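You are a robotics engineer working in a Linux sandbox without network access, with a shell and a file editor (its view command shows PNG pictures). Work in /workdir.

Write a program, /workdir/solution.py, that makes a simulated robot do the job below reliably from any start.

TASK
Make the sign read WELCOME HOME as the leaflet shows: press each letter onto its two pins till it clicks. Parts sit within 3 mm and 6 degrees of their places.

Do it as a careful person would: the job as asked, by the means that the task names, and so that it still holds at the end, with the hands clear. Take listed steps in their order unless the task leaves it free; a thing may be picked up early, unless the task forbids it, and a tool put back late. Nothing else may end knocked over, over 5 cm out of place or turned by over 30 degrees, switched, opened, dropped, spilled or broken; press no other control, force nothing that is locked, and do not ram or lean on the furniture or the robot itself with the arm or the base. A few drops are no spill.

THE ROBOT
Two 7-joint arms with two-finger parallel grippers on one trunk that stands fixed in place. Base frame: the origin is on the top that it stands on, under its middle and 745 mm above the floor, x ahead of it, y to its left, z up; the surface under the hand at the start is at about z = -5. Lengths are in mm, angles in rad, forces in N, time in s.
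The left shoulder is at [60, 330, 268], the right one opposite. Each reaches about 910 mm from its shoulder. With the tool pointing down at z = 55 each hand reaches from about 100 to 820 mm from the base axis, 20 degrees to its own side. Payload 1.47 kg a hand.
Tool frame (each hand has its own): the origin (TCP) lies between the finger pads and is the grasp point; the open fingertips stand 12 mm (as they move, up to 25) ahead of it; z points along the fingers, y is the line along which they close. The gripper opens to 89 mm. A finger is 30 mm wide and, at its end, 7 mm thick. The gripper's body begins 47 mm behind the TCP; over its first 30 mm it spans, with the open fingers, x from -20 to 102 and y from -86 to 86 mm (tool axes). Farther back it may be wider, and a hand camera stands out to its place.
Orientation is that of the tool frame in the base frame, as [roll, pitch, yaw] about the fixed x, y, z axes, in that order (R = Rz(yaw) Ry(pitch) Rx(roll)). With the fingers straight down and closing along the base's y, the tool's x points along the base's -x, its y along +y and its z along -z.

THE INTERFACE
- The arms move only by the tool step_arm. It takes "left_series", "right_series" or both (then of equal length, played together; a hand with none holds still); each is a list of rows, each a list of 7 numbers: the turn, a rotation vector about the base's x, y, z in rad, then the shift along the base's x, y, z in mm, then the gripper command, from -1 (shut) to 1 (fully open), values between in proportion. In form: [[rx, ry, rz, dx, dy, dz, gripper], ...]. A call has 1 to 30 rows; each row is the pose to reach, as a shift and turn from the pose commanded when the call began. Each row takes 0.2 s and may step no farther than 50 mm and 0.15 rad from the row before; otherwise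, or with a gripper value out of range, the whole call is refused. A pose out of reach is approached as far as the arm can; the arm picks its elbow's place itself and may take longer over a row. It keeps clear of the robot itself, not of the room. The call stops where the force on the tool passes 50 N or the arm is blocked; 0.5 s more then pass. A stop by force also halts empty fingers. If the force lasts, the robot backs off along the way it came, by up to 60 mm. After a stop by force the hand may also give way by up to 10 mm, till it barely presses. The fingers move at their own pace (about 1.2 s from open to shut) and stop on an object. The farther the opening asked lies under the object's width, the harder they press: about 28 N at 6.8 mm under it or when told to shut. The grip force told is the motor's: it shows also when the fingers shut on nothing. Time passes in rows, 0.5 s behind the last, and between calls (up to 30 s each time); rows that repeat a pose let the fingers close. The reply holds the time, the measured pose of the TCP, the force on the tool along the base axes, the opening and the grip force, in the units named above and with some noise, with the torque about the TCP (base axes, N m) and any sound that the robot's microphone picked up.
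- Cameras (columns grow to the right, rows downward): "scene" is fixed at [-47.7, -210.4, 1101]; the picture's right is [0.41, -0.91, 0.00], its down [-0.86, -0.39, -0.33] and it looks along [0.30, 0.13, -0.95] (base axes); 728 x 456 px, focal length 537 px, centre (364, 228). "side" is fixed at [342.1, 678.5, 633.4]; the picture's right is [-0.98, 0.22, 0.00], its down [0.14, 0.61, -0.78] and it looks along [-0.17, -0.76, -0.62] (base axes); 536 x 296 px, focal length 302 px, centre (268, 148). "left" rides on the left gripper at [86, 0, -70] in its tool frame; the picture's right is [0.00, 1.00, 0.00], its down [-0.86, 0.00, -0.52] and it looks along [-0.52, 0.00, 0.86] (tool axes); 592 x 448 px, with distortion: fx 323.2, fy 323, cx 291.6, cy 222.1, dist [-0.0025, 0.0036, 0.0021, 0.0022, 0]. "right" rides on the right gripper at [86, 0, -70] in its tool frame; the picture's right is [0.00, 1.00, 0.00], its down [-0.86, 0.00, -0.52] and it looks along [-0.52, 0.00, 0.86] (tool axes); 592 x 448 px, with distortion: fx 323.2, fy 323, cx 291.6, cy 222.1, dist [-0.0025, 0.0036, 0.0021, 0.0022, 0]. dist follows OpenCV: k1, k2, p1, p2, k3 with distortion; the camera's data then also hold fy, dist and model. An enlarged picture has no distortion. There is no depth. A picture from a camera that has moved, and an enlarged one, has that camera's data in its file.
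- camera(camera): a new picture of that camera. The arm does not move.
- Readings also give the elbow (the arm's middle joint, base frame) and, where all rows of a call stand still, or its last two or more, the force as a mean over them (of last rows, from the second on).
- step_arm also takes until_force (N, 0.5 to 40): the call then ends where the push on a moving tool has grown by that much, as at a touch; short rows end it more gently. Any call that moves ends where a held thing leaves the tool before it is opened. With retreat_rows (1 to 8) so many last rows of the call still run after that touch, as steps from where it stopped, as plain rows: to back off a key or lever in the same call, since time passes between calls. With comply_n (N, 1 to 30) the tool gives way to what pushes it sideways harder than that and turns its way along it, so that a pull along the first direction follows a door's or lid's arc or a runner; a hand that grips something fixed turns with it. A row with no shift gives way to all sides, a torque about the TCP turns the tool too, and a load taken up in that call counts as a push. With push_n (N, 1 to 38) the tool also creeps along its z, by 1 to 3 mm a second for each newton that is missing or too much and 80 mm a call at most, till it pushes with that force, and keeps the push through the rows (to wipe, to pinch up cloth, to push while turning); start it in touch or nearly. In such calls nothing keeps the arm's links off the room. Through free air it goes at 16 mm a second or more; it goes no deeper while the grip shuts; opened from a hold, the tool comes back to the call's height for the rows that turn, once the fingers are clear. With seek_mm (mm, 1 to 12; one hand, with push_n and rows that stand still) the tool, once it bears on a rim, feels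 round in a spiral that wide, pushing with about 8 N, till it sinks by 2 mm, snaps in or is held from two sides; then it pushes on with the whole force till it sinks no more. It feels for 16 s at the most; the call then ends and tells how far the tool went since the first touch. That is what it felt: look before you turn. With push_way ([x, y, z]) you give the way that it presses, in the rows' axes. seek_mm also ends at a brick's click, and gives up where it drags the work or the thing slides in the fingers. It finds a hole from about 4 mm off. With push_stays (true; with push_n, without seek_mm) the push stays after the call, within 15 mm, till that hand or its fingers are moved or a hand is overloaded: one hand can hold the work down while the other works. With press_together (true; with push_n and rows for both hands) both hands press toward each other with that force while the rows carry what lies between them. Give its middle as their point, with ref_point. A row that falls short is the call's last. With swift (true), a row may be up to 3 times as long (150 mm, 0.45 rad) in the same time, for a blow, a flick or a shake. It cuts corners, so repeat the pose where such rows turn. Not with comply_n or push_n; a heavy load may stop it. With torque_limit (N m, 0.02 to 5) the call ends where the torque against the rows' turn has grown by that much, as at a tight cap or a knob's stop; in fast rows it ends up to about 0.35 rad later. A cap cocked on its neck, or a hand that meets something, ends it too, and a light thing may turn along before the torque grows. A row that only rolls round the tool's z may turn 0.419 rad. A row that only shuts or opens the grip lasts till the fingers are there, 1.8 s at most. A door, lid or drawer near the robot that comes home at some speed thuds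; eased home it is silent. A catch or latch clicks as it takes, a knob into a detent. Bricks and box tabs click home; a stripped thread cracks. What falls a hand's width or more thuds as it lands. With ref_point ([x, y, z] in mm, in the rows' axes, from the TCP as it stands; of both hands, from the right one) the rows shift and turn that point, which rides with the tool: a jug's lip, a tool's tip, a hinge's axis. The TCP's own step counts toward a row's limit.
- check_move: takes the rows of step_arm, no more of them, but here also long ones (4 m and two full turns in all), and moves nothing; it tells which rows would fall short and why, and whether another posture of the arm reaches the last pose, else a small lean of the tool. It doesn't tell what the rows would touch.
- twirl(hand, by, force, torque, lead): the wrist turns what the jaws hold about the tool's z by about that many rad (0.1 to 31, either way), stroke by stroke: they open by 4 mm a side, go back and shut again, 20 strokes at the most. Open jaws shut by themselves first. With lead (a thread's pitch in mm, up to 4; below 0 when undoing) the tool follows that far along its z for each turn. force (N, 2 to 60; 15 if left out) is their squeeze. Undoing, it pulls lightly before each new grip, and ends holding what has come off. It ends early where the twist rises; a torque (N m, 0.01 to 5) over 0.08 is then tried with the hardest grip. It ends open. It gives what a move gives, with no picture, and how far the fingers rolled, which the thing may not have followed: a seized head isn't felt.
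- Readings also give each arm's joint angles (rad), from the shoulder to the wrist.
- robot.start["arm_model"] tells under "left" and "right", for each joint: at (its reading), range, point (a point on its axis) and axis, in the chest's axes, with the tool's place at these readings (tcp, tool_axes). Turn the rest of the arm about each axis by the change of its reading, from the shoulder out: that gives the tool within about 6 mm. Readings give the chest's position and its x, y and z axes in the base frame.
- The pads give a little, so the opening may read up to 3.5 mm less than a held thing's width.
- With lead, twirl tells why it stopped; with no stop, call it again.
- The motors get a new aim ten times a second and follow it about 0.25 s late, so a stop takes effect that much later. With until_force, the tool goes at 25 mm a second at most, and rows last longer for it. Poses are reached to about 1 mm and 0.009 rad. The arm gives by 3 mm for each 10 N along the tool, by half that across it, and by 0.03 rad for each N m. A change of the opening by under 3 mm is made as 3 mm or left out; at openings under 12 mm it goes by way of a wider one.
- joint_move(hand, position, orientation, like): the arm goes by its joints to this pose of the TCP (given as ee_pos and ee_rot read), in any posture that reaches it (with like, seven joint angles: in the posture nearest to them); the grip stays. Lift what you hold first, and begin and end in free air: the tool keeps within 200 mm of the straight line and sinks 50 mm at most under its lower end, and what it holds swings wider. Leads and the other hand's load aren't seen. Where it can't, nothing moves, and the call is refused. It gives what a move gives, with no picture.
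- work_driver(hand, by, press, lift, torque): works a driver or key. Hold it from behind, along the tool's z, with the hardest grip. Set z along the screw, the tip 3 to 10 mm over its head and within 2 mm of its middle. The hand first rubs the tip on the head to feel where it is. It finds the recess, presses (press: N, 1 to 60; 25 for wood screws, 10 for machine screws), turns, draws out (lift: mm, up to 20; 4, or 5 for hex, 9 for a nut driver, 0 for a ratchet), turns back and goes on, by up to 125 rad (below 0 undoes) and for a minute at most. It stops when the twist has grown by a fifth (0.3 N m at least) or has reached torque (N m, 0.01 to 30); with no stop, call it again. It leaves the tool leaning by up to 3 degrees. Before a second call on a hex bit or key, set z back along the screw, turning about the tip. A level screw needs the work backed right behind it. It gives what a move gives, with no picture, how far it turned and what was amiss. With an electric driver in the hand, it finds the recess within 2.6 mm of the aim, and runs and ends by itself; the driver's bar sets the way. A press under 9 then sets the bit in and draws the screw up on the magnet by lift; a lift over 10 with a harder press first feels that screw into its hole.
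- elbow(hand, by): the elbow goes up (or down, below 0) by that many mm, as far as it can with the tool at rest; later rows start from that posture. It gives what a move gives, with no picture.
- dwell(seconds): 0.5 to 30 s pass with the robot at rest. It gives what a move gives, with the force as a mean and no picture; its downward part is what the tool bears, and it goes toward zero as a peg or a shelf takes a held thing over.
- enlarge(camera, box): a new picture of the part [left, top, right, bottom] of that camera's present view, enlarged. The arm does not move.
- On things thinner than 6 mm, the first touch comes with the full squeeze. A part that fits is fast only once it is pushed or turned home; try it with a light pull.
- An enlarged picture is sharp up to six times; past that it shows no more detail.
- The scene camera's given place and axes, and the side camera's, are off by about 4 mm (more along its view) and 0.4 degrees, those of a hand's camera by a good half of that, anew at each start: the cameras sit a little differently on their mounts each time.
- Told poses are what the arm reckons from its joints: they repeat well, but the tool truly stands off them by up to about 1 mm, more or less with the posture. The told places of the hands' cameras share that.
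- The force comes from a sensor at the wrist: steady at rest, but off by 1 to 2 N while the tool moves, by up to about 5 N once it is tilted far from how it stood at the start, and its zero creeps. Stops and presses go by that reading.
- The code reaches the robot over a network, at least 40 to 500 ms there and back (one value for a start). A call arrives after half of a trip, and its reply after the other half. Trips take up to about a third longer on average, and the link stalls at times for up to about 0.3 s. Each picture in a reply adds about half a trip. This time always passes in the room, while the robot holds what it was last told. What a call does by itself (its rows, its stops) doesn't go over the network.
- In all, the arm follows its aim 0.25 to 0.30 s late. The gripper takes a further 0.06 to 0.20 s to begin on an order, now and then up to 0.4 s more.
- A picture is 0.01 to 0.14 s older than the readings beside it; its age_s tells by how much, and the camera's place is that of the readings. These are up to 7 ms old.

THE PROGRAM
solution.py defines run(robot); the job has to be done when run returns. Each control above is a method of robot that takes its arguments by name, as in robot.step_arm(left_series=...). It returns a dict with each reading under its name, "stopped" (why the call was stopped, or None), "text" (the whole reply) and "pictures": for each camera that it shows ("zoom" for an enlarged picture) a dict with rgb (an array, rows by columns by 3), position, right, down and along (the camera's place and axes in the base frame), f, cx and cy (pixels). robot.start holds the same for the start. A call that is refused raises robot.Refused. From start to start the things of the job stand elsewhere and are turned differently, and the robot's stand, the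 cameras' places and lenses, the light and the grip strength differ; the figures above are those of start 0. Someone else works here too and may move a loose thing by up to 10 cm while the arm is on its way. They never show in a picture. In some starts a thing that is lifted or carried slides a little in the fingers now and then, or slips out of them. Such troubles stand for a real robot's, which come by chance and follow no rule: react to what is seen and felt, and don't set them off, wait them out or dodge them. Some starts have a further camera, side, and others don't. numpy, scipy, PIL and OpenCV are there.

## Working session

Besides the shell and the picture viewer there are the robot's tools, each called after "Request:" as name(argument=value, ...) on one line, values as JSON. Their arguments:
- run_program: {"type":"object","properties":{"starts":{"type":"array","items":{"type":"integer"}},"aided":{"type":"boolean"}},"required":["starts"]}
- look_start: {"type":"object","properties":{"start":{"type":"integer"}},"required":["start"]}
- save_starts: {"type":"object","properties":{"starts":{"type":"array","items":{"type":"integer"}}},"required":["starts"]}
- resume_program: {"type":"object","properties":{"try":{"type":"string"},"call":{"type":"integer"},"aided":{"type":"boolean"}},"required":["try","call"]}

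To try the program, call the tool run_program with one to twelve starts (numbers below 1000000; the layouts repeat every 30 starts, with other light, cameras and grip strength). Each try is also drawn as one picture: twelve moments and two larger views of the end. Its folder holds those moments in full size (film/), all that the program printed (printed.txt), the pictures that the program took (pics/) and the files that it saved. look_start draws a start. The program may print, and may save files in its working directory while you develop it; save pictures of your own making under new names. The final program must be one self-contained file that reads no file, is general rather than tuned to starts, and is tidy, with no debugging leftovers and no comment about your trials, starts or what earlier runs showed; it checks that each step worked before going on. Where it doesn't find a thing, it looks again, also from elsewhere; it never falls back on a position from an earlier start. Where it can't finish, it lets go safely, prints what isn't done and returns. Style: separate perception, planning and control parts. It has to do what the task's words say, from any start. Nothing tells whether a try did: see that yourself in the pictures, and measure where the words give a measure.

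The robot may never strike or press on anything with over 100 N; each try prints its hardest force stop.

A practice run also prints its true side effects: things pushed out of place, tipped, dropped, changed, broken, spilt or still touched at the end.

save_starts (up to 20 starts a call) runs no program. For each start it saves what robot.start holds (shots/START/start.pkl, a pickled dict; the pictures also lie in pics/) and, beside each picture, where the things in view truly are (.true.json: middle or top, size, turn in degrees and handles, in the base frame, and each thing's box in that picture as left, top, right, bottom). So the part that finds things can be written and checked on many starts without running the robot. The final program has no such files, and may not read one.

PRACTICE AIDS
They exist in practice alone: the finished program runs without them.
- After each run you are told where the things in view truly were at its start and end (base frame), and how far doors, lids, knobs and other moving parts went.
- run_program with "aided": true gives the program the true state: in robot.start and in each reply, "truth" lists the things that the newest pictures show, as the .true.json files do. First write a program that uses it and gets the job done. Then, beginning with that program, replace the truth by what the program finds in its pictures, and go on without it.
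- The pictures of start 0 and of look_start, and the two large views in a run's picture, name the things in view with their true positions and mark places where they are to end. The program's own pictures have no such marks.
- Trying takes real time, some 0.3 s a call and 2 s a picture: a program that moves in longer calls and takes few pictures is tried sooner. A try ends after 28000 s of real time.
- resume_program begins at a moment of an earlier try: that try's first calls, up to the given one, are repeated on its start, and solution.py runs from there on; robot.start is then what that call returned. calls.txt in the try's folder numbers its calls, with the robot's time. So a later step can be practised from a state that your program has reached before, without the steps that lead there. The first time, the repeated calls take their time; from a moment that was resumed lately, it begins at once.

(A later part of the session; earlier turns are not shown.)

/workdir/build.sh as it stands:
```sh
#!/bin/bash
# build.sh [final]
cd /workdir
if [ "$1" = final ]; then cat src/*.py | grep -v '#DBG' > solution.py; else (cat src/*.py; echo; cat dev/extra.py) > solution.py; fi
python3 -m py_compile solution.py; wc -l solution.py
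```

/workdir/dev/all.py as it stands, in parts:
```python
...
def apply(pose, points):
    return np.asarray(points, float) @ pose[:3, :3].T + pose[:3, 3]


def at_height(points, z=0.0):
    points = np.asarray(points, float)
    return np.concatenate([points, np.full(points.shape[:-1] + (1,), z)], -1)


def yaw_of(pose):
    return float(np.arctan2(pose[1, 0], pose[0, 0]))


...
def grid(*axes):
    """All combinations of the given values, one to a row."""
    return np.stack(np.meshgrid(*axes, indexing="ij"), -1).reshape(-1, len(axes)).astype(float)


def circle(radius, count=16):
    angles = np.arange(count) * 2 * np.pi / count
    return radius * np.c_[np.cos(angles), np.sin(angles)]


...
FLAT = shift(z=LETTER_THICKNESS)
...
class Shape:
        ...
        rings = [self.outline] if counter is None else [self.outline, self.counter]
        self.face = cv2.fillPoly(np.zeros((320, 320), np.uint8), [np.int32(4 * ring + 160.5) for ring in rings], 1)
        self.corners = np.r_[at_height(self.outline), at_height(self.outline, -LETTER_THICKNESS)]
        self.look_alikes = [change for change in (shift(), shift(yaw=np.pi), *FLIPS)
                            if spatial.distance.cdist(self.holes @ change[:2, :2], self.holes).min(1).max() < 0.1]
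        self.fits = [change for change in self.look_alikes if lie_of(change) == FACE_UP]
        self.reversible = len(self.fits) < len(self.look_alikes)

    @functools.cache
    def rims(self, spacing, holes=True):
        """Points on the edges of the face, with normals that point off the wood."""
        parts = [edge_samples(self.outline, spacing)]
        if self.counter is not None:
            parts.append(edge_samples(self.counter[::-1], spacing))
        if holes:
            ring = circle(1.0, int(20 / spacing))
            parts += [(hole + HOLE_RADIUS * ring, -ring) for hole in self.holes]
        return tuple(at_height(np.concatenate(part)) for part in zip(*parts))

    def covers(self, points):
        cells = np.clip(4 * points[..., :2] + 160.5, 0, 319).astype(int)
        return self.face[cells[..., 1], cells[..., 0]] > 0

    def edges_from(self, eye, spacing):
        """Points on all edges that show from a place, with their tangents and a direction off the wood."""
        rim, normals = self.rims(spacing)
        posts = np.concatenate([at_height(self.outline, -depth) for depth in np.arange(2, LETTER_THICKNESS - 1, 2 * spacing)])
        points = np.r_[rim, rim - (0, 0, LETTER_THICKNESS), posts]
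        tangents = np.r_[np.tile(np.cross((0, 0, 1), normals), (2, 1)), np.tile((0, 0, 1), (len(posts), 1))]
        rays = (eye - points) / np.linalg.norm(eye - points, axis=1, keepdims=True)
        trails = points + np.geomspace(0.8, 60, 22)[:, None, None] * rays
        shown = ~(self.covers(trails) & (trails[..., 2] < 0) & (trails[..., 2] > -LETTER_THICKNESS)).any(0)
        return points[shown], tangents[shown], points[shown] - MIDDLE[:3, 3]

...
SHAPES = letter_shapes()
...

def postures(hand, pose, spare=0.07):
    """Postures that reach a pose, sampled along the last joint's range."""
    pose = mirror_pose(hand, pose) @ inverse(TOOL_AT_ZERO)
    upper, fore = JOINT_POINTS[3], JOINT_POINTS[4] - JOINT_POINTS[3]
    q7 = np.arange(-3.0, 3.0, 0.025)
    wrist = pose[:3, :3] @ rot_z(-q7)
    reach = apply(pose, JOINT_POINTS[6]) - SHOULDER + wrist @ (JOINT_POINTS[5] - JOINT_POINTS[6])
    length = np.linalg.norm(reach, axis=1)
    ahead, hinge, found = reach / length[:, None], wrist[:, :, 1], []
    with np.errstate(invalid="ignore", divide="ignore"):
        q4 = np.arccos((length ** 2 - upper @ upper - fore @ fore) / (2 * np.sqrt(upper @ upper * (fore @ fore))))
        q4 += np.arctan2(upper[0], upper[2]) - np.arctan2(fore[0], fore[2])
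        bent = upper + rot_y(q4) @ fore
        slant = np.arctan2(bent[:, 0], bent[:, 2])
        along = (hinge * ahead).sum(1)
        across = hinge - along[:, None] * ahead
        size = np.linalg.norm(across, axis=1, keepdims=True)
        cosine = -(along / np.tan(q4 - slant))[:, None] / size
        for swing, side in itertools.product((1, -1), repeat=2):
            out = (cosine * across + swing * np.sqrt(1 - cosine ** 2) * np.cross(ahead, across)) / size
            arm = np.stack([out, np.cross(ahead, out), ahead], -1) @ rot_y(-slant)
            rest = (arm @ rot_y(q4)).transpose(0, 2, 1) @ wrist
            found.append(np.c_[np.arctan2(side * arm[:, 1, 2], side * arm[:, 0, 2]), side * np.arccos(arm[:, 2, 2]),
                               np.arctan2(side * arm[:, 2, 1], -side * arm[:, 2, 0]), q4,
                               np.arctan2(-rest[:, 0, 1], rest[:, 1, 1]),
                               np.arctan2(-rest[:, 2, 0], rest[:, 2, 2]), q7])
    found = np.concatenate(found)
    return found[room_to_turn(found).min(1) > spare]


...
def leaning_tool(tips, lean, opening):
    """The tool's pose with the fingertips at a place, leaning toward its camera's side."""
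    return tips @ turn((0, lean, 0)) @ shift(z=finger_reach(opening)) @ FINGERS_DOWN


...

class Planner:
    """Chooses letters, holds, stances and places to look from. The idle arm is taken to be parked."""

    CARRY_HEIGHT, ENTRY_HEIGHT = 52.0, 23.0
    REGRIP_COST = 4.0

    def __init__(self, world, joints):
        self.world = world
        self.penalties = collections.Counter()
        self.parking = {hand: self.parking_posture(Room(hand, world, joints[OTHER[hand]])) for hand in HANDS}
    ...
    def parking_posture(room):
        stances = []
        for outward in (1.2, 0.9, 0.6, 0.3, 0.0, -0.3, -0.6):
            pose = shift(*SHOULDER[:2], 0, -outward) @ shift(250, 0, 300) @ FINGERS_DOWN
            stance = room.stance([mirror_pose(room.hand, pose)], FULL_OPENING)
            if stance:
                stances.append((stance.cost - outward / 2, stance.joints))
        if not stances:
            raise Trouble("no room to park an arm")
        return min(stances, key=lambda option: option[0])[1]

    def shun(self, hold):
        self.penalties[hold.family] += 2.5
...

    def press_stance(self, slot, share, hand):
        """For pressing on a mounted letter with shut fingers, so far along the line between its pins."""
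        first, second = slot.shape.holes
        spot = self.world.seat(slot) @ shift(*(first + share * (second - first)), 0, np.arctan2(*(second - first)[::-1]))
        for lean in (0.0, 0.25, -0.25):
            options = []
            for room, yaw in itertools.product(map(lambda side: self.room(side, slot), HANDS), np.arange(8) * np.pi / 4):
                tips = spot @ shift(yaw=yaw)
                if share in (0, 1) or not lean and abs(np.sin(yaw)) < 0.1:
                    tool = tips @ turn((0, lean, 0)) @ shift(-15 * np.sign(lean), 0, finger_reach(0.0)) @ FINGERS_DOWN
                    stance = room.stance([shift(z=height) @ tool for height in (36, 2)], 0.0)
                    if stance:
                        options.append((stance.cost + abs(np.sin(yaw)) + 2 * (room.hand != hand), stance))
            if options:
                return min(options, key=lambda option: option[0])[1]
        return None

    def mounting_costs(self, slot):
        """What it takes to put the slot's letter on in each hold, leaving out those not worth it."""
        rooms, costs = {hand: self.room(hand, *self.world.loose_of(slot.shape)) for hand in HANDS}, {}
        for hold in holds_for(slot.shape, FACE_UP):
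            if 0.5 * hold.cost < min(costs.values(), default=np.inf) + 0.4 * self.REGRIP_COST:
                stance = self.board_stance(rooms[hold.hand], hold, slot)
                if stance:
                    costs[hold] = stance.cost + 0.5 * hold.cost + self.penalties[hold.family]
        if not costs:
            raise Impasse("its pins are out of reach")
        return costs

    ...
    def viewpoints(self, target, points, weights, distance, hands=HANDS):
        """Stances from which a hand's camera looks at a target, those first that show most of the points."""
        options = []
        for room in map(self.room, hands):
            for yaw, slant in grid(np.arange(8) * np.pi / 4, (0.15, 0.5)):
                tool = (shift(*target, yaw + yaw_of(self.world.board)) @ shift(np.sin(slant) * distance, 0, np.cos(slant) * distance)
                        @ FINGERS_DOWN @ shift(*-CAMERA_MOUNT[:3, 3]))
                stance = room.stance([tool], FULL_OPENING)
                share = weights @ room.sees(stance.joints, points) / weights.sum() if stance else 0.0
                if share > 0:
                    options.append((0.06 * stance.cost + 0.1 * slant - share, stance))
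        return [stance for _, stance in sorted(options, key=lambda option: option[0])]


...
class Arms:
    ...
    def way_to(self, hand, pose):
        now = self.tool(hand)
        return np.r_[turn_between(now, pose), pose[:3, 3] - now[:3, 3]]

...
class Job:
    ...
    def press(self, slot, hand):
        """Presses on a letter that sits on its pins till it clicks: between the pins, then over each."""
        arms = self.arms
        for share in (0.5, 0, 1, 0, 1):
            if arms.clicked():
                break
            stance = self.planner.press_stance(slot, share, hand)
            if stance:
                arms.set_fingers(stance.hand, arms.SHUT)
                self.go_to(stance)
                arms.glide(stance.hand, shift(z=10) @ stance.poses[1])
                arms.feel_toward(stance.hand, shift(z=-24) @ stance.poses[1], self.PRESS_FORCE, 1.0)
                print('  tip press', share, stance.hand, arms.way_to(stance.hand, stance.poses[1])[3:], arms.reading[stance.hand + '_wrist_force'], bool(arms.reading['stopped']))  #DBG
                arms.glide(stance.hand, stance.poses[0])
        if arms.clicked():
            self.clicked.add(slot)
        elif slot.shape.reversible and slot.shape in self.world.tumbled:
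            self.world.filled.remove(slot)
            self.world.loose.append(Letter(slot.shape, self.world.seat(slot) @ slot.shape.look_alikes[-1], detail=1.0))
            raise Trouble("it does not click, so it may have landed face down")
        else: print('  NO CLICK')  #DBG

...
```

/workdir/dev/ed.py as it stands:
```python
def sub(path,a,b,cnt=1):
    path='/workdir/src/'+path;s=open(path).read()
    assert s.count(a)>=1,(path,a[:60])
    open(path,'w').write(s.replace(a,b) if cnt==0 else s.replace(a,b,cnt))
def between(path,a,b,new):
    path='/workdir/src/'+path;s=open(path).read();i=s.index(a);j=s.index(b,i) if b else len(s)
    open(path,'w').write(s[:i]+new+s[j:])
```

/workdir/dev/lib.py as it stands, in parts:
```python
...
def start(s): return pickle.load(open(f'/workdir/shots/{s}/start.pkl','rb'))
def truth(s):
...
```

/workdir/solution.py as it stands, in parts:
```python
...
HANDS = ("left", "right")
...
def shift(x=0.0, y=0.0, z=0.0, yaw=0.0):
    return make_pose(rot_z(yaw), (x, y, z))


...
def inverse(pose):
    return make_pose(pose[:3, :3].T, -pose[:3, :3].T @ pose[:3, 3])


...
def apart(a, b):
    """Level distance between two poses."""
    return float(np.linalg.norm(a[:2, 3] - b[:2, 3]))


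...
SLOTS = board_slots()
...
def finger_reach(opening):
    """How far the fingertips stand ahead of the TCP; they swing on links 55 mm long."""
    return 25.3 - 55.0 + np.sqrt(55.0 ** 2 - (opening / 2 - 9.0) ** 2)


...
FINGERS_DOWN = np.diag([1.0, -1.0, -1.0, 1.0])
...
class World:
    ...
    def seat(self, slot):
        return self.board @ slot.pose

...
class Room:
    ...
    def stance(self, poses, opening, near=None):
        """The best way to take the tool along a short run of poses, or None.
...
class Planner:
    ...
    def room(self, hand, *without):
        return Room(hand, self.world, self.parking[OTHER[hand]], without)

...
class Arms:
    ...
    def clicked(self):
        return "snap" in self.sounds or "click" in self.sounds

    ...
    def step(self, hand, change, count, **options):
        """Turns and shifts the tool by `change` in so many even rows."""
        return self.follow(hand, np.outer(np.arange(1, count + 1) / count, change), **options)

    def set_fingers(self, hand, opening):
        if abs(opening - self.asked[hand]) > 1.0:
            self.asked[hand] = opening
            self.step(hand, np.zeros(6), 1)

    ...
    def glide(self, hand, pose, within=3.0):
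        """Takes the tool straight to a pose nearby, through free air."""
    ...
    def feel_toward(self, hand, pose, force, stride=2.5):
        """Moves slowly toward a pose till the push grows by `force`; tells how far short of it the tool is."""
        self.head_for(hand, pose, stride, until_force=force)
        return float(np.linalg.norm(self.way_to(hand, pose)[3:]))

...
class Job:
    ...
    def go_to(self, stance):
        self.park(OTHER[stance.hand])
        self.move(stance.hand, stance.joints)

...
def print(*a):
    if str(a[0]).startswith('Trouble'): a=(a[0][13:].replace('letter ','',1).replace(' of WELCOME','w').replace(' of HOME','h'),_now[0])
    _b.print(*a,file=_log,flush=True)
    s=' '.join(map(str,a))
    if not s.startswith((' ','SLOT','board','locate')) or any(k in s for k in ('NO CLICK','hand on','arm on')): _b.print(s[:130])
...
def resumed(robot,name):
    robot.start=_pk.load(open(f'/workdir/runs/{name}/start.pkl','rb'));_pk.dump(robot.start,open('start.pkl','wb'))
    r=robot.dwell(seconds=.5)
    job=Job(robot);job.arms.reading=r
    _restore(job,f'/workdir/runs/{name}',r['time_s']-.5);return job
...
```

```bash
cd /workdir && awk '$2>105 && $2<135' runs/019_start23/calls.txt | tr '\n' ';'; grep -n "SLOT E" -A40 runs/019_start23/log.txt | head -34 | cut -c1-150 | grep -n "jm\|sits\|tip"; echo; awk '$2>560 && $2<590' runs/019_start55/calls.txt | tr '\n' ';'; grep "did not slide" -A24 runs/019_start55/log.txt | cut -c1-150 | grep "jm\|sits\|tip"
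cat > dev/x1.py <<'E'

def run(robot):
    name,k,x,y,yaw=open('/workdir/dev/param.txt').read().split()
    job=resumed(robot,name);arms=job.arms;slot=SLOTS[int(k)]
    hand=min(HANDS, key=lambda hand: apart(arms.tool(hand), job.world.seat(slot)))
    opts=[]
    for w in (0,np.pi):
        tool=job.world.seat(slot)@shift(float(x),float(y),0,np.radians(float(yaw))+w)@shift(z=finger_reach(0.))@FINGERS_DOWN
        opts.append(job.planner.room(hand,slot).stance([shift(z=h)@tool for h in (36,2)],0.))
    st=min(filter(None,opts),key=lambda s:s.cost)
    arms.set_fingers(hand,0.);job.go_to(st);arms.glide(hand,shift(z=8)@st.poses[1],1.)
    arms.feel_toward(hand,shift(z=-24)@st.poses[1],3.,1.);arms.sounds=''
    o=[]
    for i in range(24):
        arms.step(hand,np.r_[0,0,0,0,0,-.7],1);arms.step(hand,np.zeros(6),2)
        F=arms.reading[hand+'_wrist_force'];T=arms.reading[hand+'_torque'];S=job.world.seat(slot)
        P=(inverse(S)@arms.tool(hand)@shift(z=finger_reach(0.)))[:3,3]
        o.append(f'{F[2]:.0f}@{P[2]:.1f}')
        if arms.clicked() or F[2]>45: break
    _b.print(slot.shape.name,x,y,yaw,hand,P[:2],arms.clicked(),' '.join(o))
E
./build.sh; cat dev/x1.py >> solution.py; echo "019_start23 1 -12 0 90" > dev/param.txt
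```

```text
46 106.9 s step_arm;47 108.3 s dwell;48 108.8 s enlarge;49 111.3 s step_arm;50 112.8 s step_arm;51 114.7 s step_arm;52 121.1 s joint_move;53 122.4 s step_arm;54 129.0 s step_arm;55 130.5 s step_arm;56 131.7 s joint_move;57 133.1 s step_arm;3:26-   jm right [180.  15.  75.] [ 1.27 -0.06 -0.03  2.62 -0.01  0.58 -1.05] off 3.0 dq 1.0 t 67.5
7:30-   jm right [369. 184.  72.] [ 1.05  0.61 -0.02  1.65  0.02  0.88  2.55] off 1.0 dq 3.62 t 84.3
15:38-  sits [-0.48 -1.22  1.46] [ 1.09 -0.71 -0.63]
16:39-   jm right [371. 135.  87.] [ 0.97  0.46  0.01  1.85 -0.    0.83 -2.2 ] off 9.0 dq 4.68 t 121.1
17:40-  tip press 0.5 right [-0.32 -0.96  0.64] [-0.6, -0.4, 3.6] True
18:41-   jm right [353. 134.  87.] [ 1.01  0.43  0.    1.9  -0.    0.82 -2.18] off 9.0 dq 0.09 t 131.7
19:42-  tip press 0 right [-0.56 -2.53  0.44] [-0.5, 0.4, 2.7] True
20:43-   jm right [389. 135.  87.] [ 0.95  0.49  0.01  1.79 -0.01  0.85 -2.23] off 7.0 dq 0.11 t 142.4
21:44-  tip press 1 right [-0.49 -1.69  0.44] [0.2, 0.2, 2.9] True
22:45-   jm right [353. 134.  87.] [ 1.01  0.43  0.    1.9  -0.    0.82 -2.18] off 5.0 dq 0.13 t 153.2
23:46-  tip press 0 right [ 0.74 -1.53  0.64] [-0.8, 0.4, 2.6] True
24:47-   jm right [389. 135.  87.] [ 0.95  0.49  0.01  1.79 -0.01  0.85 -2.23] off 8.0 dq 0.11 t 163.7
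25:48-  tip press 1 right [ 0.11 -0.59  0.54] [-0.2, -0.1, 2.8] True
29:52-   jm right [ 481. -259.  250.] [ 0.14 -0.16  0.05  2.15 -0.03  1.15 -1.1 ] off 2.0 dq 1.09 t 177.5
30:53-   jm right [ 266. -471.  300.] [-0.6  -0.81  0.    2.49  0.    1.46 -0.  ] off 2.0 dq 1.1 t 180.1
31:54-   jm left [435. 296. 216.] [ 0.11 -0.29 -0.01  2.38 -0.01  1.06 -1.34] off 1.0 dq 1.36 t 182.8
32:55-   jm left [ 150. -121.   73.] [ 1.37  0.21 -0.    2.27  0.01  0.66 -2.7 ] off 4.0 dq 1.36 t 185.5

330 562.6 s step_arm;331 565.9 s step_arm;332 566.7 s step_arm;333 567.9 s dwell;334 568.0 s enlarge;335 569.9 s step_arm;336 571.1 s step_arm;337 572.8 s step_arm;338 573.9 s joint_move;339 575.0 s step_arm;340 580.4 s step_arm;341 581.8 s step_arm;342 586.3 s joint_move;343 587.5 s step_arm;   jm right [293. -24.  76.] [ 0.63 -0.03  0.27  2.59  0.1   0.54  2.42] off 1.0 dq 0.69 t 556.3
  sits [ 0.   -0.76  1.29] [ 1.57 -0.66 -0.34]
   jm right [291. -70.  87.] [ 0.82 -0.15  0.03  2.67  0.01  0.63  2.45] off 3.0 dq 0.22 t 573.9
  tip press 0.5 right [-1.26 -0.62  0.32] [-0.2, -0.1, 3.2] True
   jm right [290. -89.  87.] [ 0.8  -0.2   0.01  2.71  0.    0.63 -0.73] off 3.0 dq 3.17 t 586.3
  tip press 0 right [-1.22 -0.6   0.62] [0.2, -0.5, 2.9] True
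   jm right [292. -51.  87.] [ 0.9  -0.1  -0.02  2.61 -0.    0.63 -0.65] off 3.0 dq 0.11 t 595.1
  tip press 1 right [-0.3   0.67  1.52] [-1.4, -1.5, 3.2] True
   jm right [ 427. -422.   74.] [ 0.11 -0.02 -0.35  2.57 -0.02  0.59 -0.03] off 5.0 dq 0.73 t 605.2
   jm right [274. -75.  72.] [ 0.91 -0.16 -0.04  2.73 -0.01  0.57 -0.65] off 4.0 dq 0.83 t 617.4
2318 solution.py
```

Request:
resume_program(try="019_start23", call=51)

```text
start 23: the program ran to its end; ended at 190 s after 52 calls; force stops 0; side effects: wl e1 is still touched; picture: runs/020_start23/film.png
truly, at the start (base frame, mm): sign board middle [334.0, 19.0, 8.0], turned -88.0 degrees; wooden w letter middle [571.0, -323.0, 3.0], turned -168.0 degrees; wooden e letter middle [179.0, 19.0, 3.0], turned 132.0 degrees; wooden l letter middle [153.0, -128.0, 3.0], turned -53.0 degrees; wooden c letter middle [383.0, 348.0, 3.0], turned 91.0 degrees; wooden o letter middle [440.0, -352.0, 3.0], turned 36.0 degrees; wooden m letter middle [298.0, 297.0, 3.0], turned -151.0 degrees; wooden e letter middle [226.0, -346.0, 3.0], turned 36.0 degrees; wooden h letter middle [29.0, 133.0, 3.0], turned 149.0 degrees; wooden o letter middle [517.0, 274.0, 3.0], turned -18.0 degrees; wooden m letter middle [164.0, -432.0, 3.0], turned 36.0 degrees; wooden e letter middle [380.0, 480.0, 3.0], turned 43.0 degrees; sign leaflet middle [578.0, 0.0, 128.0], turned -87.0 degrees
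truly, at the end (base frame, mm): sign board middle [334.0, 19.0, 8.0], turned -88.0 degrees; wooden w letter middle [370.0, 182.0, 20.0], turned -88.0 degrees; wooden e letter middle [372.0, 122.0, 21.0], turned -88.0 degrees; wooden l letter middle [153.0, -128.0, 3.0], turned -53.0 degrees; wooden c letter middle [383.0, 348.0, 3.0], turned 91.0 degrees; wooden o letter middle [440.0, -352.0, 3.0], turned 36.0 degrees; wooden m letter middle [298.0, 297.0, 3.0], turned -151.0 degrees; wooden e letter middle [226.0, -346.0, 3.0], turned 36.0 degrees; wooden h letter middle [29.0, 133.0, 3.0], turned 149.0 degrees; wooden o letter middle [517.0, 274.0, 3.0], turned -18.0 degrees; wooden m letter middle [164.0, -432.0, 3.0], turned 36.0 degrees; wooden e letter middle [380.0, 480.0, 3.0], turned 43.0 degrees; sign leaflet middle [578.0, 0.0, 128.0], turned -87.0 degrees
E -12 0 90 right [-12.99   0.72] False 2@1.6 2@1.6 4@1.5 6@1.5 6@1.5 7@1.5 9@1.3 8@1.0 9@1.0 11@1.0 12@1.0 14@1.0 15@1.0 16@0.9 18@0.9 18@0.9 20@0.9 22@0.9 22@0.9 24@0.9 26@0.9 26@0.9 28@0.9 30@0.9
```

```bash
cd /workdir && echo "019_start23 1 -5 0 90" > dev/param.txt
```

```text
(no output)
```

Request:
resume_program(try="019_start23", call=51)

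```text
start 23: the program ran to its end; ended at 164 s after 34 calls; force stops 0; side effects: wl e1 is still touched; picture: runs/021_start23/film.png
truly, at the start (base frame, mm): sign board middle [334.0, 19.0, 8.0], turned -88.0 degrees; wooden w letter middle [571.0, -323.0, 3.0], turned -168.0 degrees; wooden e letter middle [179.0, 19.0, 3.0], turned 132.0 degrees; wooden l letter middle [153.0, -128.0, 3.0], turned -53.0 degrees; wooden c letter middle [383.0, 348.0, 3.0], turned 91.0 degrees; wooden o letter middle [440.0, -352.0, 3.0], turned 36.0 degrees; wooden m letter middle [298.0, 297.0, 3.0], turned -151.0 degrees; wooden e letter middle [226.0, -346.0, 3.0], turned 36.0 degrees; wooden h letter middle [29.0, 133.0, 3.0], turned 149.0 degrees; wooden o letter middle [517.0, 274.0, 3.0], turned -18.0 degrees; wooden m letter middle [164.0, -432.0, 3.0], turned 36.0 degrees; wooden e letter middle [380.0, 480.0, 3.0], turned 43.0 degrees; sign leaflet middle [578.0, 0.0, 128.0], turned -87.0 degrees
truly, at the end (base frame, mm): sign board middle [334.0, 19.0, 8.0], turned -88.0 degrees; wooden w letter middle [370.0, 182.0, 20.0], turned -88.0 degrees; wooden e letter middle [372.0, 122.0, 20.0], turned -88.0 degrees; wooden l letter middle [153.0, -128.0, 3.0], turned -53.0 degrees; wooden c letter middle [383.0, 348.0, 3.0], turned 91.0 degrees; wooden o letter middle [440.0, -352.0, 3.0], turned 36.0 degrees; wooden m letter middle [298.0, 297.0, 3.0], turned -151.0 degrees; wooden e letter middle [226.0, -346.0, 3.0], turned 36.0 degrees; wooden h letter middle [29.0, 133.0, 3.0], turned 149.0 degrees; wooden o letter middle [517.0, 274.0, 3.0], turned -18.0 degrees; wooden m letter middle [164.0, -432.0, 3.0], turned 36.0 degrees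; wooden e letter middle [380.0, 480.0, 3.0], turned 43.0 degrees; sign leaflet middle [578.0, 0.0, 128.0], turned -87.0 degrees
E -5 0 90 right [-5.92  1.07] True 3@1.5 3@1.5 4@1.5 5@1.5 5@1.5 7@1.4 9@1.4 9@1.4 11@1.3 12@1.3 12@1.2 14@1.2 16@1.0 16@0.9 18@0.4
```

```bash
cd /workdir && echo "019_start23 1 -4 0 0" > dev/param.txt
```

```text
(no output)
```

Request:
resume_program(try="019_start23", call=51)

```text
start 23: the program ran to its end; ended at 164 s after 36 calls; force stops 0; side effects: wl e1 is still touched; picture: runs/022_start23/film.png
truly, at the start (base frame, mm): sign board middle [334.0, 19.0, 8.0], turned -88.0 degrees; wooden w letter middle [571.0, -323.0, 3.0], turned -168.0 degrees; wooden e letter middle [179.0, 19.0, 3.0], turned 132.0 degrees; wooden l letter middle [153.0, -128.0, 3.0], turned -53.0 degrees; wooden c letter middle [383.0, 348.0, 3.0], turned 91.0 degrees; wooden o letter middle [440.0, -352.0, 3.0], turned 36.0 degrees; wooden m letter middle [298.0, 297.0, 3.0], turned -151.0 degrees; wooden e letter middle [226.0, -346.0, 3.0], turned 36.0 degrees; wooden h letter middle [29.0, 133.0, 3.0], turned 149.0 degrees; wooden o letter middle [517.0, 274.0, 3.0], turned -18.0 degrees; wooden m letter middle [164.0, -432.0, 3.0], turned 36.0 degrees; wooden e letter middle [380.0, 480.0, 3.0], turned 43.0 degrees; sign leaflet middle [578.0, 0.0, 128.0], turned -87.0 degrees
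truly, at the end (base frame, mm): sign board middle [334.0, 19.0, 8.0], turned -88.0 degrees; wooden w letter middle [370.0, 182.0, 20.0], turned -88.0 degrees; wooden e letter middle [372.0, 122.0, 20.0], turned -88.0 degrees; wooden l letter middle [153.0, -128.0, 3.0], turned -53.0 degrees; wooden c letter middle [383.0, 348.0, 3.0], turned 91.0 degrees; wooden o letter middle [440.0, -352.0, 3.0], turned 36.0 degrees; wooden m letter middle [298.0, 297.0, 3.0], turned -151.0 degrees; wooden e letter middle [226.0, -346.0, 3.0], turned 36.0 degrees; wooden h letter middle [29.0, 133.0, 3.0], turned 149.0 degrees; wooden o letter middle [517.0, 274.0, 3.0], turned -18.0 degrees; wooden m letter middle [164.0, -432.0, 3.0], turned 36.0 degrees; wooden e letter middle [380.0, 480.0, 3.0], turned 43.0 degrees; sign leaflet middle [578.0, 0.0, 128.0], turned -87.0 degrees
E -4 0 0 right [-4.19  0.31] True 3@1.5 3@1.5 5@1.5 6@1.4 6@1.4 8@1.4 10@1.4 10@1.4 11@1.3 13@1.3 15@1.3 15@1.3 17@1.2 19@1.1 19@1.1 20@0.4
```

```bash
cd /workdir && cat dev/ed.py && cat > dev/e8.py <<'E'
from ed import *
sub('30_plan','''class Planner:
    """Chooses''','''@functools.cache
def pressing_tools(shape, lean):
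    """For each heading, the tool's pose with shut fingertips on a letter, and how far round its middle they bear."""
    sole, tools = at_height(grid(np.arange(-13, 14) * (not lean), np.arange(-5, 6))), []

    def margin(tips):
        points = apply(tips, sole)
        return (points[shape.covers(points), :2] @ circle(1.0).T).max(0, initial=-99).min()

    for yaw in np.arange(8) * np.pi / 4:
        spots = shape.holes * 0.85 if lean else grid(*[np.arange(-8, 9)] * 2)
        tips = max((shift(*spot, 0, yaw) for spot in spots), key=lambda tips: margin(tips) - 0.1 * apart(tips, FLAT))
        tools.append((leaning_tool(tips, lean, 0.0) @ shift(x=-15 * np.sign(lean)), margin(tips)))
    return tools


class Planner:
    """Chooses''')
between('30_plan','    def press_stance(','    def mounting_costs','''    def press_stances(self, slot, hand):
        """For pressing on a mounted letter with shut fingers, the best first."""
        options = []
        for lean, room in itertools.product((0.0, 0.25, -0.25), [self.room(side, slot) for side in HANDS]):
            if lean and len(options) > 2:
                break
            for tool, margin in pressing_tools(slot.shape, lean):
                stance = room.stance([shift(z=height) @ self.world.seat(slot) @ tool for height in (36, 2)], 0.0)
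                if stance:
                    options.append((stance.cost + 2 * (room.hand != hand) - min(margin, 3) / 2, stance))
        return cheapest_first(options)

''')
sub('30_plan','''        return [stance for _, stance in sorted(options, key=lambda option: option[0])]''','''        return cheapest_first(options)''')
sub('30_plan','''        return min(stances, key=lambda option: option[0])[1]

    def shun''','''        return cheapest_first(stances)[0]

    def shun''')
sub('30_plan','''def postures(hand''','''def cheapest_first(options):
    """The things of pairs (cost, thing), in order."""
    return [thing for _, thing in sorted(options, key=lambda option: option[0])]


def postures(hand''')
between('50_task','        """Presses on a letter that sits on its pins till it clicks','        if arms.clicked():\n            self.clicked.add','''        """Presses on a letter that sits on its pins till it clicks."""
        arms = self.arms
        for stance in (self.planner.press_stances(slot, hand) * 3)[:3]:
            if arms.clicked():
                break
            arms.set_fingers(stance.hand, arms.SHUT)
            self.go_to(stance)
            arms.glide(stance.hand, shift(z=10) @ stance.poses[1], 1.2)
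            arms.feel_toward(stance.hand, shift(z=-24) @ stance.poses[1], self.PRESS_FORCE, 1.0)
            print('  tip press', stance.hand, arms.way_to(stance.hand, stance.poses[1])[3:], arms.reading[stance.hand + '_wrist_force'], bool(arms.reading['stopped']))  #DBG
            arms.glide(stance.hand, stance.poses[0])
''')
E
cd dev && python3 e8.py && cat > t31.py <<'E'
from lib import *
for s in SHAPES.values():
    t=time.time();T=pressing_tools(s,0.)
    print(s.name,[(*P[:2,3].round().astype(int).tolist(),round(np.degrees(yaw_of(P))),round(float(m),1)) for P,m in T[:4]],round(time.time()-t,2))
E
python3 t31.py; cat t8.py dry.sh
```

```text
def sub(path,a,b,cnt=1):
    path='/workdir/src/'+path;s=open(path).read()
    assert s.count(a)>=1,(path,a[:60])
    open(path,'w').write(s.replace(a,b) if cnt==0 else s.replace(a,b,cnt))
def between(path,a,b,new):
    path='/workdir/src/'+path;s=open(path).read();i=s.index(a);j=s.index(b,i) if b else len(s)
    open(path,'w').write(s[:i]+new+s[j:])
# dry planning with the true layout
from lib import *
TT=pickle.load(open('tables.pkl','rb'))
for s in map(int,sys.argv[1:]):
    t=truth(s);d=start(s);w=World(TT[s].copy(),t['leaflet'],t['board']);w.set_board(t['board']);w.unseen[:]=False
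    w.loose=[Letter(SHAPES[n],P,1,2) for n,P in t['letters']];w.loose+={1:[Letter(SHAPES['E'],shift(152,365,15,np.radians(-12)),1,2)]}.get(s,[]);Q={h:np.array(d[h+'_joint angles']) for h in HANDS}
    t0=time.time();p=Planner(w,Q);out=[];tr=0;nr=0;legs=0
    S=Router.search
    def cnt(self,f):
        global nr;nr+=1;return S(self,f)
    Router.search=cnt
    def move(h,q,op,load=None):
        global tr,legs
        if abs(Q[h]-q).max()<.02:return
        r=hand_spheres(op);t1=time.time()
        if load:r=np.r_[r,load.shape.spheres(inverse(load.tool))]
        try:
            R=[Q[h]]+Router(Room(h,w,Q[OTHER[h]]),r,Q[h],q,**(dict(laden=bool(load)) if 'laden' in Router.__init__.__code__.co_varnames else {})).route();legs+=len(R)-1
            if load:
                TP=tool_poses(h,np.concatenate([np.linspace(a,b,12) for a,b in zip(R,R[1:])]));P=TP[:,:3,3];e=(TABLE_HALF-abs(apply(inverse(w.table),P)[:,:2])).min();ti=np.arccos(-TP[:,2,2].max())
                if P[:,2].max()>130 or e<40 or ti>.6: out.append(f'[z{P[:,2].max():.0f} e{e:.0f} t{ti:.1f} n{len(R)}]')
        except Trouble: out.append('NOROUTE')
        Q[h]=q;tr+=time.time()-t1
    def go(st,op,load=None): move(OTHER[st.hand],p.parking[OTHER[st.hand]],60);move(st.hand,st.joints,op,load)
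    pins=apply(w.board,w.free_pins());st=p.viewpoints(pins.mean(0),pins,np.ones(22),270)[0];go(st,88.9);out.append(f'v{p.room(st.hand).sees(st.joints,pins).sum()}')
    for k in SLOTS:
        o=k.shape.name
        try:
          for it in range(4):
            pl=p.pick(k)
            if not pl: o+='-NONE' if any(l.shape is k.shape for l in w.loose) else '-hidden';break
            l,h,st=pl;o+=f' {h.hand[0]}{st.cost:.0f}'+(f'/h{h.cost:.1f}' if h.cost>1 else '');go(st,h.wide);w.loose.remove(l)
            st=p.board_stance(p.room(h.hand),h,k)
            if st and st.cost<min(p.mounting_costs(k).values())+p.REGRIP_COST: go(st,h.grip.width,h);o+=f'>{st.cost:.0f}';break
            P,st=p.lay_down(h,l.pose[:3,3],k);go(st,h.grip.width,h);w.loose.append(Letter(k.shape,P@h.rest,1,2));o+=f'_LAY{st.cost:.0f}'
        except Trouble as e:o+=' TROUBLE '+str(e)
        w.filled.append(k);out.append(o)
    Router.search=S
    print(s,f'{time.time()-t0:.0f}s route {tr:.0f}s rrt {nr} legs {legs} |',', '.join(out),flush=True)
#!/bin/bash
cd /workdir/dev; export OMP_NUM_THREADS=1 OPENBLAS_NUM_THREADS=1
(python3 t8.py 0 1 2 3 4 5 6 7 8 9 10 11 12 13 > a.txt 2>&1 &  python3 t8.py 14 15 16 17 18 19 20 21 22 23 24 25 26 27 28 29 > b.txt 2>&1; wait); cat a.txt b.txt | sed -E 's/ [A-Z] [lr][0-3]>[0-2],?/ ./g'Traceback (most recent call last):
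  File "/workdir/dev/e8.py", line 2, in <module>
    sub('30_plan','''class Planner:
    ~~~^^^^^^^^^^^^^^^^^^^^^^^^^^^^
        """Chooses''','''@functools.cache
        ^^^^^^^^^^^^^^^^^^^^^^^^^^^^^^^^^
    ...<15 lines>...
    class Planner:
    ^^^^^^^^^^^^^^
        """Chooses''')
        ^^^^^^^^^^^^^^
  File "/workdir/dev/ed.py", line 2, in sub
    path='/workdir/src/'+path;s=open(path).read()
                                ~~~~^^^^^^
FileNotFoundError: [Errno 2] No such file or directory: '/workdir/src/30_plan'
python3.13: can't open file '/workdir/dev/t31.py': [Errno 2] No such file or directory
```

Request:
save_starts(starts=[100,101,102,103,104,105,106,107,108,109,110,111,112,113,114,115,116,117,118,119])

```text
shots/100: start.pkl, pics/000_scene.true.json, pics/000_right.true.json, pics/000_left.true.json, pics/000_side.true.json
shots/101: start.pkl, pics/000_scene.true.json, pics/000_right.true.json, pics/000_left.true.json, pics/000_side.true.json
shots/102: start.pkl, pics/000_scene.true.json, pics/000_right.true.json, pics/000_left.true.json, pics/000_side.true.json
shots/103: start.pkl, pics/000_scene.true.json, pics/000_right.true.json, pics/000_left.true.json, pics/000_side.true.json
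shots/104: start.pkl, pics/000_scene.true.json, pics/000_right.true.json, pics/000_left.true.json, pics/000_side.true.json
shots/105: start.pkl, pics/000_scene.true.json, pics/000_right.true.json, pics/000_left.true.json, pics/000_side.true.json
shots/106: start.pkl, pics/000_scene.true.json, pics/000_right.true.json, pics/000_left.true.json, pics/000_side.true.json
shots/107: start.pkl, pics/000_scene.true.json, pics/000_right.true.json, pics/000_left.true.json, pics/000_side.true.json
shots/108: start.pkl, pics/000_scene.true.json, pics/000_right.true.json, pics/000_left.true.json, pics/000_side.true.json
shots/109: start.pkl, pics/000_scene.true.json, pics/000_right.true.json, pics/000_left.true.json, pics/000_side.true.json
shots/110: start.pkl, pics/000_scene.true.json, pics/000_right.true.json, pics/000_left.true.json, pics/000_side.true.json
shots/111: start.pkl, pics/000_scene.true.json, pics/000_right.true.json, pics/000_left.true.json, pics/000_side.true.json
shots/112: start.pkl, pics/000_scene.true.json, pics/000_right.true.json, pics/000_left.true.json, pics/000_side.true.json
shots/113: start.pkl, pics/000_scene.true.json, pics/000_right.true.json, pics/000_left.true.json, pics/000_side.true.json
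shots/114: start.pkl, pics/000_scene.true.json, pics/000_right.true.json, pics/000_left.true.json, pics/000_side.true.json
shots/115: start.pkl, pics/000_scene.true.json, pics/000_right.true.json, pics/000_left.true.json, pics/000_side.true.json
shots/116: start.pkl, pics/000_scene.true.json, pics/000_right.true.json, pics/000_left.true.json, pics/000_side.true.json
shots/117: start.pkl, pics/000_scene.true.json, pics/000_right.true.json, pics/000_left.true.json, pics/000_side.true.json
shots/118: start.pkl, pics/000_scene.true.json, pics/000_right.true.json, pics/000_left.true.json, pics/000_side.true.json
shots/119: start.pkl, pics/000_scene.true.json, pics/000_right.true.json, pics/000_left.true.json, pics/000_side.true.json
```

Request:
save_starts(starts=[120,121,122,123,124,125,126,127,128,129,130,131,132,133,134,135,136,137,138,139])

```text
shots/120: start.pkl, pics/000_scene.true.json, pics/000_right.true.json, pics/000_left.true.json, pics/000_side.true.json
shots/121: start.pkl, pics/000_scene.true.json, pics/000_right.true.json, pics/000_left.true.json, pics/000_side.true.json
shots/122: start.pkl, pics/000_scene.true.json, pics/000_right.true.json, pics/000_left.true.json, pics/000_side.true.json
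shots/123: start.pkl, pics/000_scene.true.json, pics/000_right.true.json, pics/000_left.true.json, pics/000_side.true.json
shots/124: start.pkl, pics/000_scene.true.json, pics/000_right.true.json, pics/000_left.true.json, pics/000_side.true.json
shots/125: start.pkl, pics/000_scene.true.json, pics/000_right.true.json, pics/000_left.true.json, pics/000_side.true.json
shots/126: start.pkl, pics/000_scene.true.json, pics/000_right.true.json, pics/000_left.true.json, pics/000_side.true.json
shots/127: start.pkl, pics/000_scene.true.json, pics/000_right.true.json, pics/000_left.true.json, pics/000_side.true.json
shots/128: start.pkl, pics/000_scene.true.json, pics/000_right.true.json, pics/000_left.true.json, pics/000_side.true.json
shots/129: start.pkl, pics/000_scene.true.json, pics/000_right.true.json, pics/000_left.true.json, pics/000_side.true.json
shots/130: start.pkl, pics/000_scene.true.json, pics/000_right.true.json, pics/000_left.true.json, pics/000_side.true.json
shots/131: start.pkl, pics/000_scene.true.json, pics/000_right.true.json, pics/000_left.true.json, pics/000_side.true.json
shots/132: start.pkl, pics/000_scene.true.json, pics/000_right.true.json, pics/000_left.true.json, pics/000_side.true.json
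shots/133: start.pkl, pics/000_scene.true.json, pics/000_right.true.json, pics/000_left.true.json, pics/000_side.true.json
shots/134: start.pkl, pics/000_scene.true.json, pics/000_right.true.json, pics/000_left.true.json, pics/000_side.true.json
shots/135: start.pkl, pics/000_scene.true.json, pics/000_right.true.json, pics/000_left.true.json, pics/000_side.true.json
shots/136: start.pkl, pics/000_scene.true.json, pics/000_right.true.json, pics/000_left.true.json, pics/000_side.true.json
shots/137: start.pkl, pics/000_scene.true.json, pics/000_right.true.json, pics/000_left.true.json, pics/000_side.true.json
shots/138: start.pkl, pics/000_scene.true.json, pics/000_right.true.json, pics/000_left.true.json, pics/000_side.true.json
shots/139: start.pkl, pics/000_scene.true.json, pics/000_right.true.json, pics/000_left.true.json, pics/000_side.true.json
```

```bash
cd /workdir/dev && sed -i "s#path='/workdir/src/'+path;#path='/workdir/src/'+path+('' if path.endswith('.py') else '.py');#" ed.py && python3 e8.py && cat > t31.py <<'E'
from lib import *
for s in SHAPES.values():
    t=time.time();T=pressing_tools(s,0.)
    print(s.name,[(*P[:2,3].round().astype(int).tolist(),round(np.degrees(yaw_of(P))),round(float(m),1)) for P,m in T[:4]],round(time.time()-t,2))
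E
python3 t31.py; cat > t30.py <<'E'
from lib import *
rows=[]
for s in sorted(int(os.path.basename(f)) for f in glob.glob('/workdir/shots/*')):
    t=truth(s);d=start(s);rows.append((s%30,s,f"{s}:({t['board'][0,3]:.0f},{t['board'][1,3]:.0f},{t['board'][2,3]:.0f},{np.degrees(yaw_of(t['board'])):.0f}){'s' if 'side' in d['pictures'] else ''}"))
for k in range(30): print(*[r[2] for r in rows if r[0]==k])
E
python3 t30.py
```

```text
W [(0, 0, 0, 5.0), (0, 0, 45, 5.0), (0, 0, 90, 5.0), (0, 0, 135, 5.0)] 0.14
E [(0, 0, 0, 5.0), (0, 0, 45, 4.9), (0, 0, 90, 5.0), (0, 0, 135, 4.9)] 0.13
L [(0, 0, 0, -6.0), (0, -2, 45, -5.5), (-1, -1, 90, -1.0), (3, -1, 135, 2.4)] 0.12
C [(2, 2, 0, -0.7), (0, 0, 45, 3.0), (-5, 1, 90, -4.6), (0, 0, 135, 3.0)] 0.12
O [(0, 0, 0, 5.0), (0, 0, 45, 3.1), (-5, 1, 90, -4.6), (0, 0, 135, 3.1)] 0.11
M [(0, 0, 0, 5.0), (0, 0, 45, 5.0), (0, 0, 90, 5.0), (0, 0, 135, 5.0)] 0.13
H [(0, 0, 0, 5.0), (0, 0, 45, 5.0), (0, 0, 90, 5.0), (0, 0, 135, 5.0)] 0.13
0:(255,-132,11,-99)s 120:(255,-132,10,-99)s
1:(335,244,15,99)s 121:(335,244,13,99)s
2:(338,-63,12,-84)s 122:(338,-63,6,-84)s
3:(320,-51,6,-93)s 123:(320,-51,9,-93)s
4:(337,-90,11,-89)s 124:(337,-90,8,-89)s
5:(370,-126,10,-89)s 125:(370,-126,11,-89)s
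6:(324,-142,13,-87)s 126:(315,-43,16,-87)s
7:(292,90,7,-87)s 127:(292,90,13,-87)s
8:(345,-158,12,82)s 128:(345,-158,9,82)s
9:(310,-119,6,-47)s 129:(336,-206,13,-92)s
10:(328,56,8,-84)s 100:(328,56,12,-84)s 130:(328,56,11,-84)s
11:(263,-239,14,-96)s 101:(263,-239,16,-96)s 131:(263,-239,15,-96)s
12:(374,-185,7,-84)s 102:(374,-185,11,-84)s 132:(374,-185,14,-84)s
13:(215,-18,14,-88)s 103:(215,-18,10,-88)s 133:(215,-18,11,-88)s
14:(316,-111,16,-91)s 104:(316,-111,6,-91)s 134:(316,-111,11,-91)s
15:(338,-179,7,-86)s 105:(338,-179,9,-86)s 135:(338,-179,12,-86)s
16:(293,-57,15,95)s 106:(293,-57,7,95)s 136:(293,-57,6,95)s
17:(315,-13,13,-95)s 107:(315,-13,9,-95)s 137:(315,-13,9,-95)s
18:(347,8,14,-86)s 108:(347,8,16,-86)s 138:(347,8,13,-86)s
19:(341,-91,15,-88)s 109:(341,-91,15,-88)s 139:(341,-91,7,-88)s
20:(310,-73,12,-95)s 110:(310,-73,6,-95)s
21:(364,-218,7,-93)s 111:(364,-218,7,-93)s
22:(305,-66,8,-89)s 112:(305,-66,16,-89)s
23:(334,19,11,-88)s 113:(334,19,15,-88)s
24:(259,-62,12,-87)s 114:(259,-62,7,-87)s
25:(231,-98,11,88)s 115:(227,2,13,88)s
26:(308,-124,14,-93)s 116:(308,-124,10,-93)s
27:(313,-165,14,-81)s 117:(313,-165,9,-81)s
28:(264,14,15,-92)s 118:(264,14,13,-92)s
29:(330,-56,13,-84)s 119:(330,-56,15,-84)s
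```

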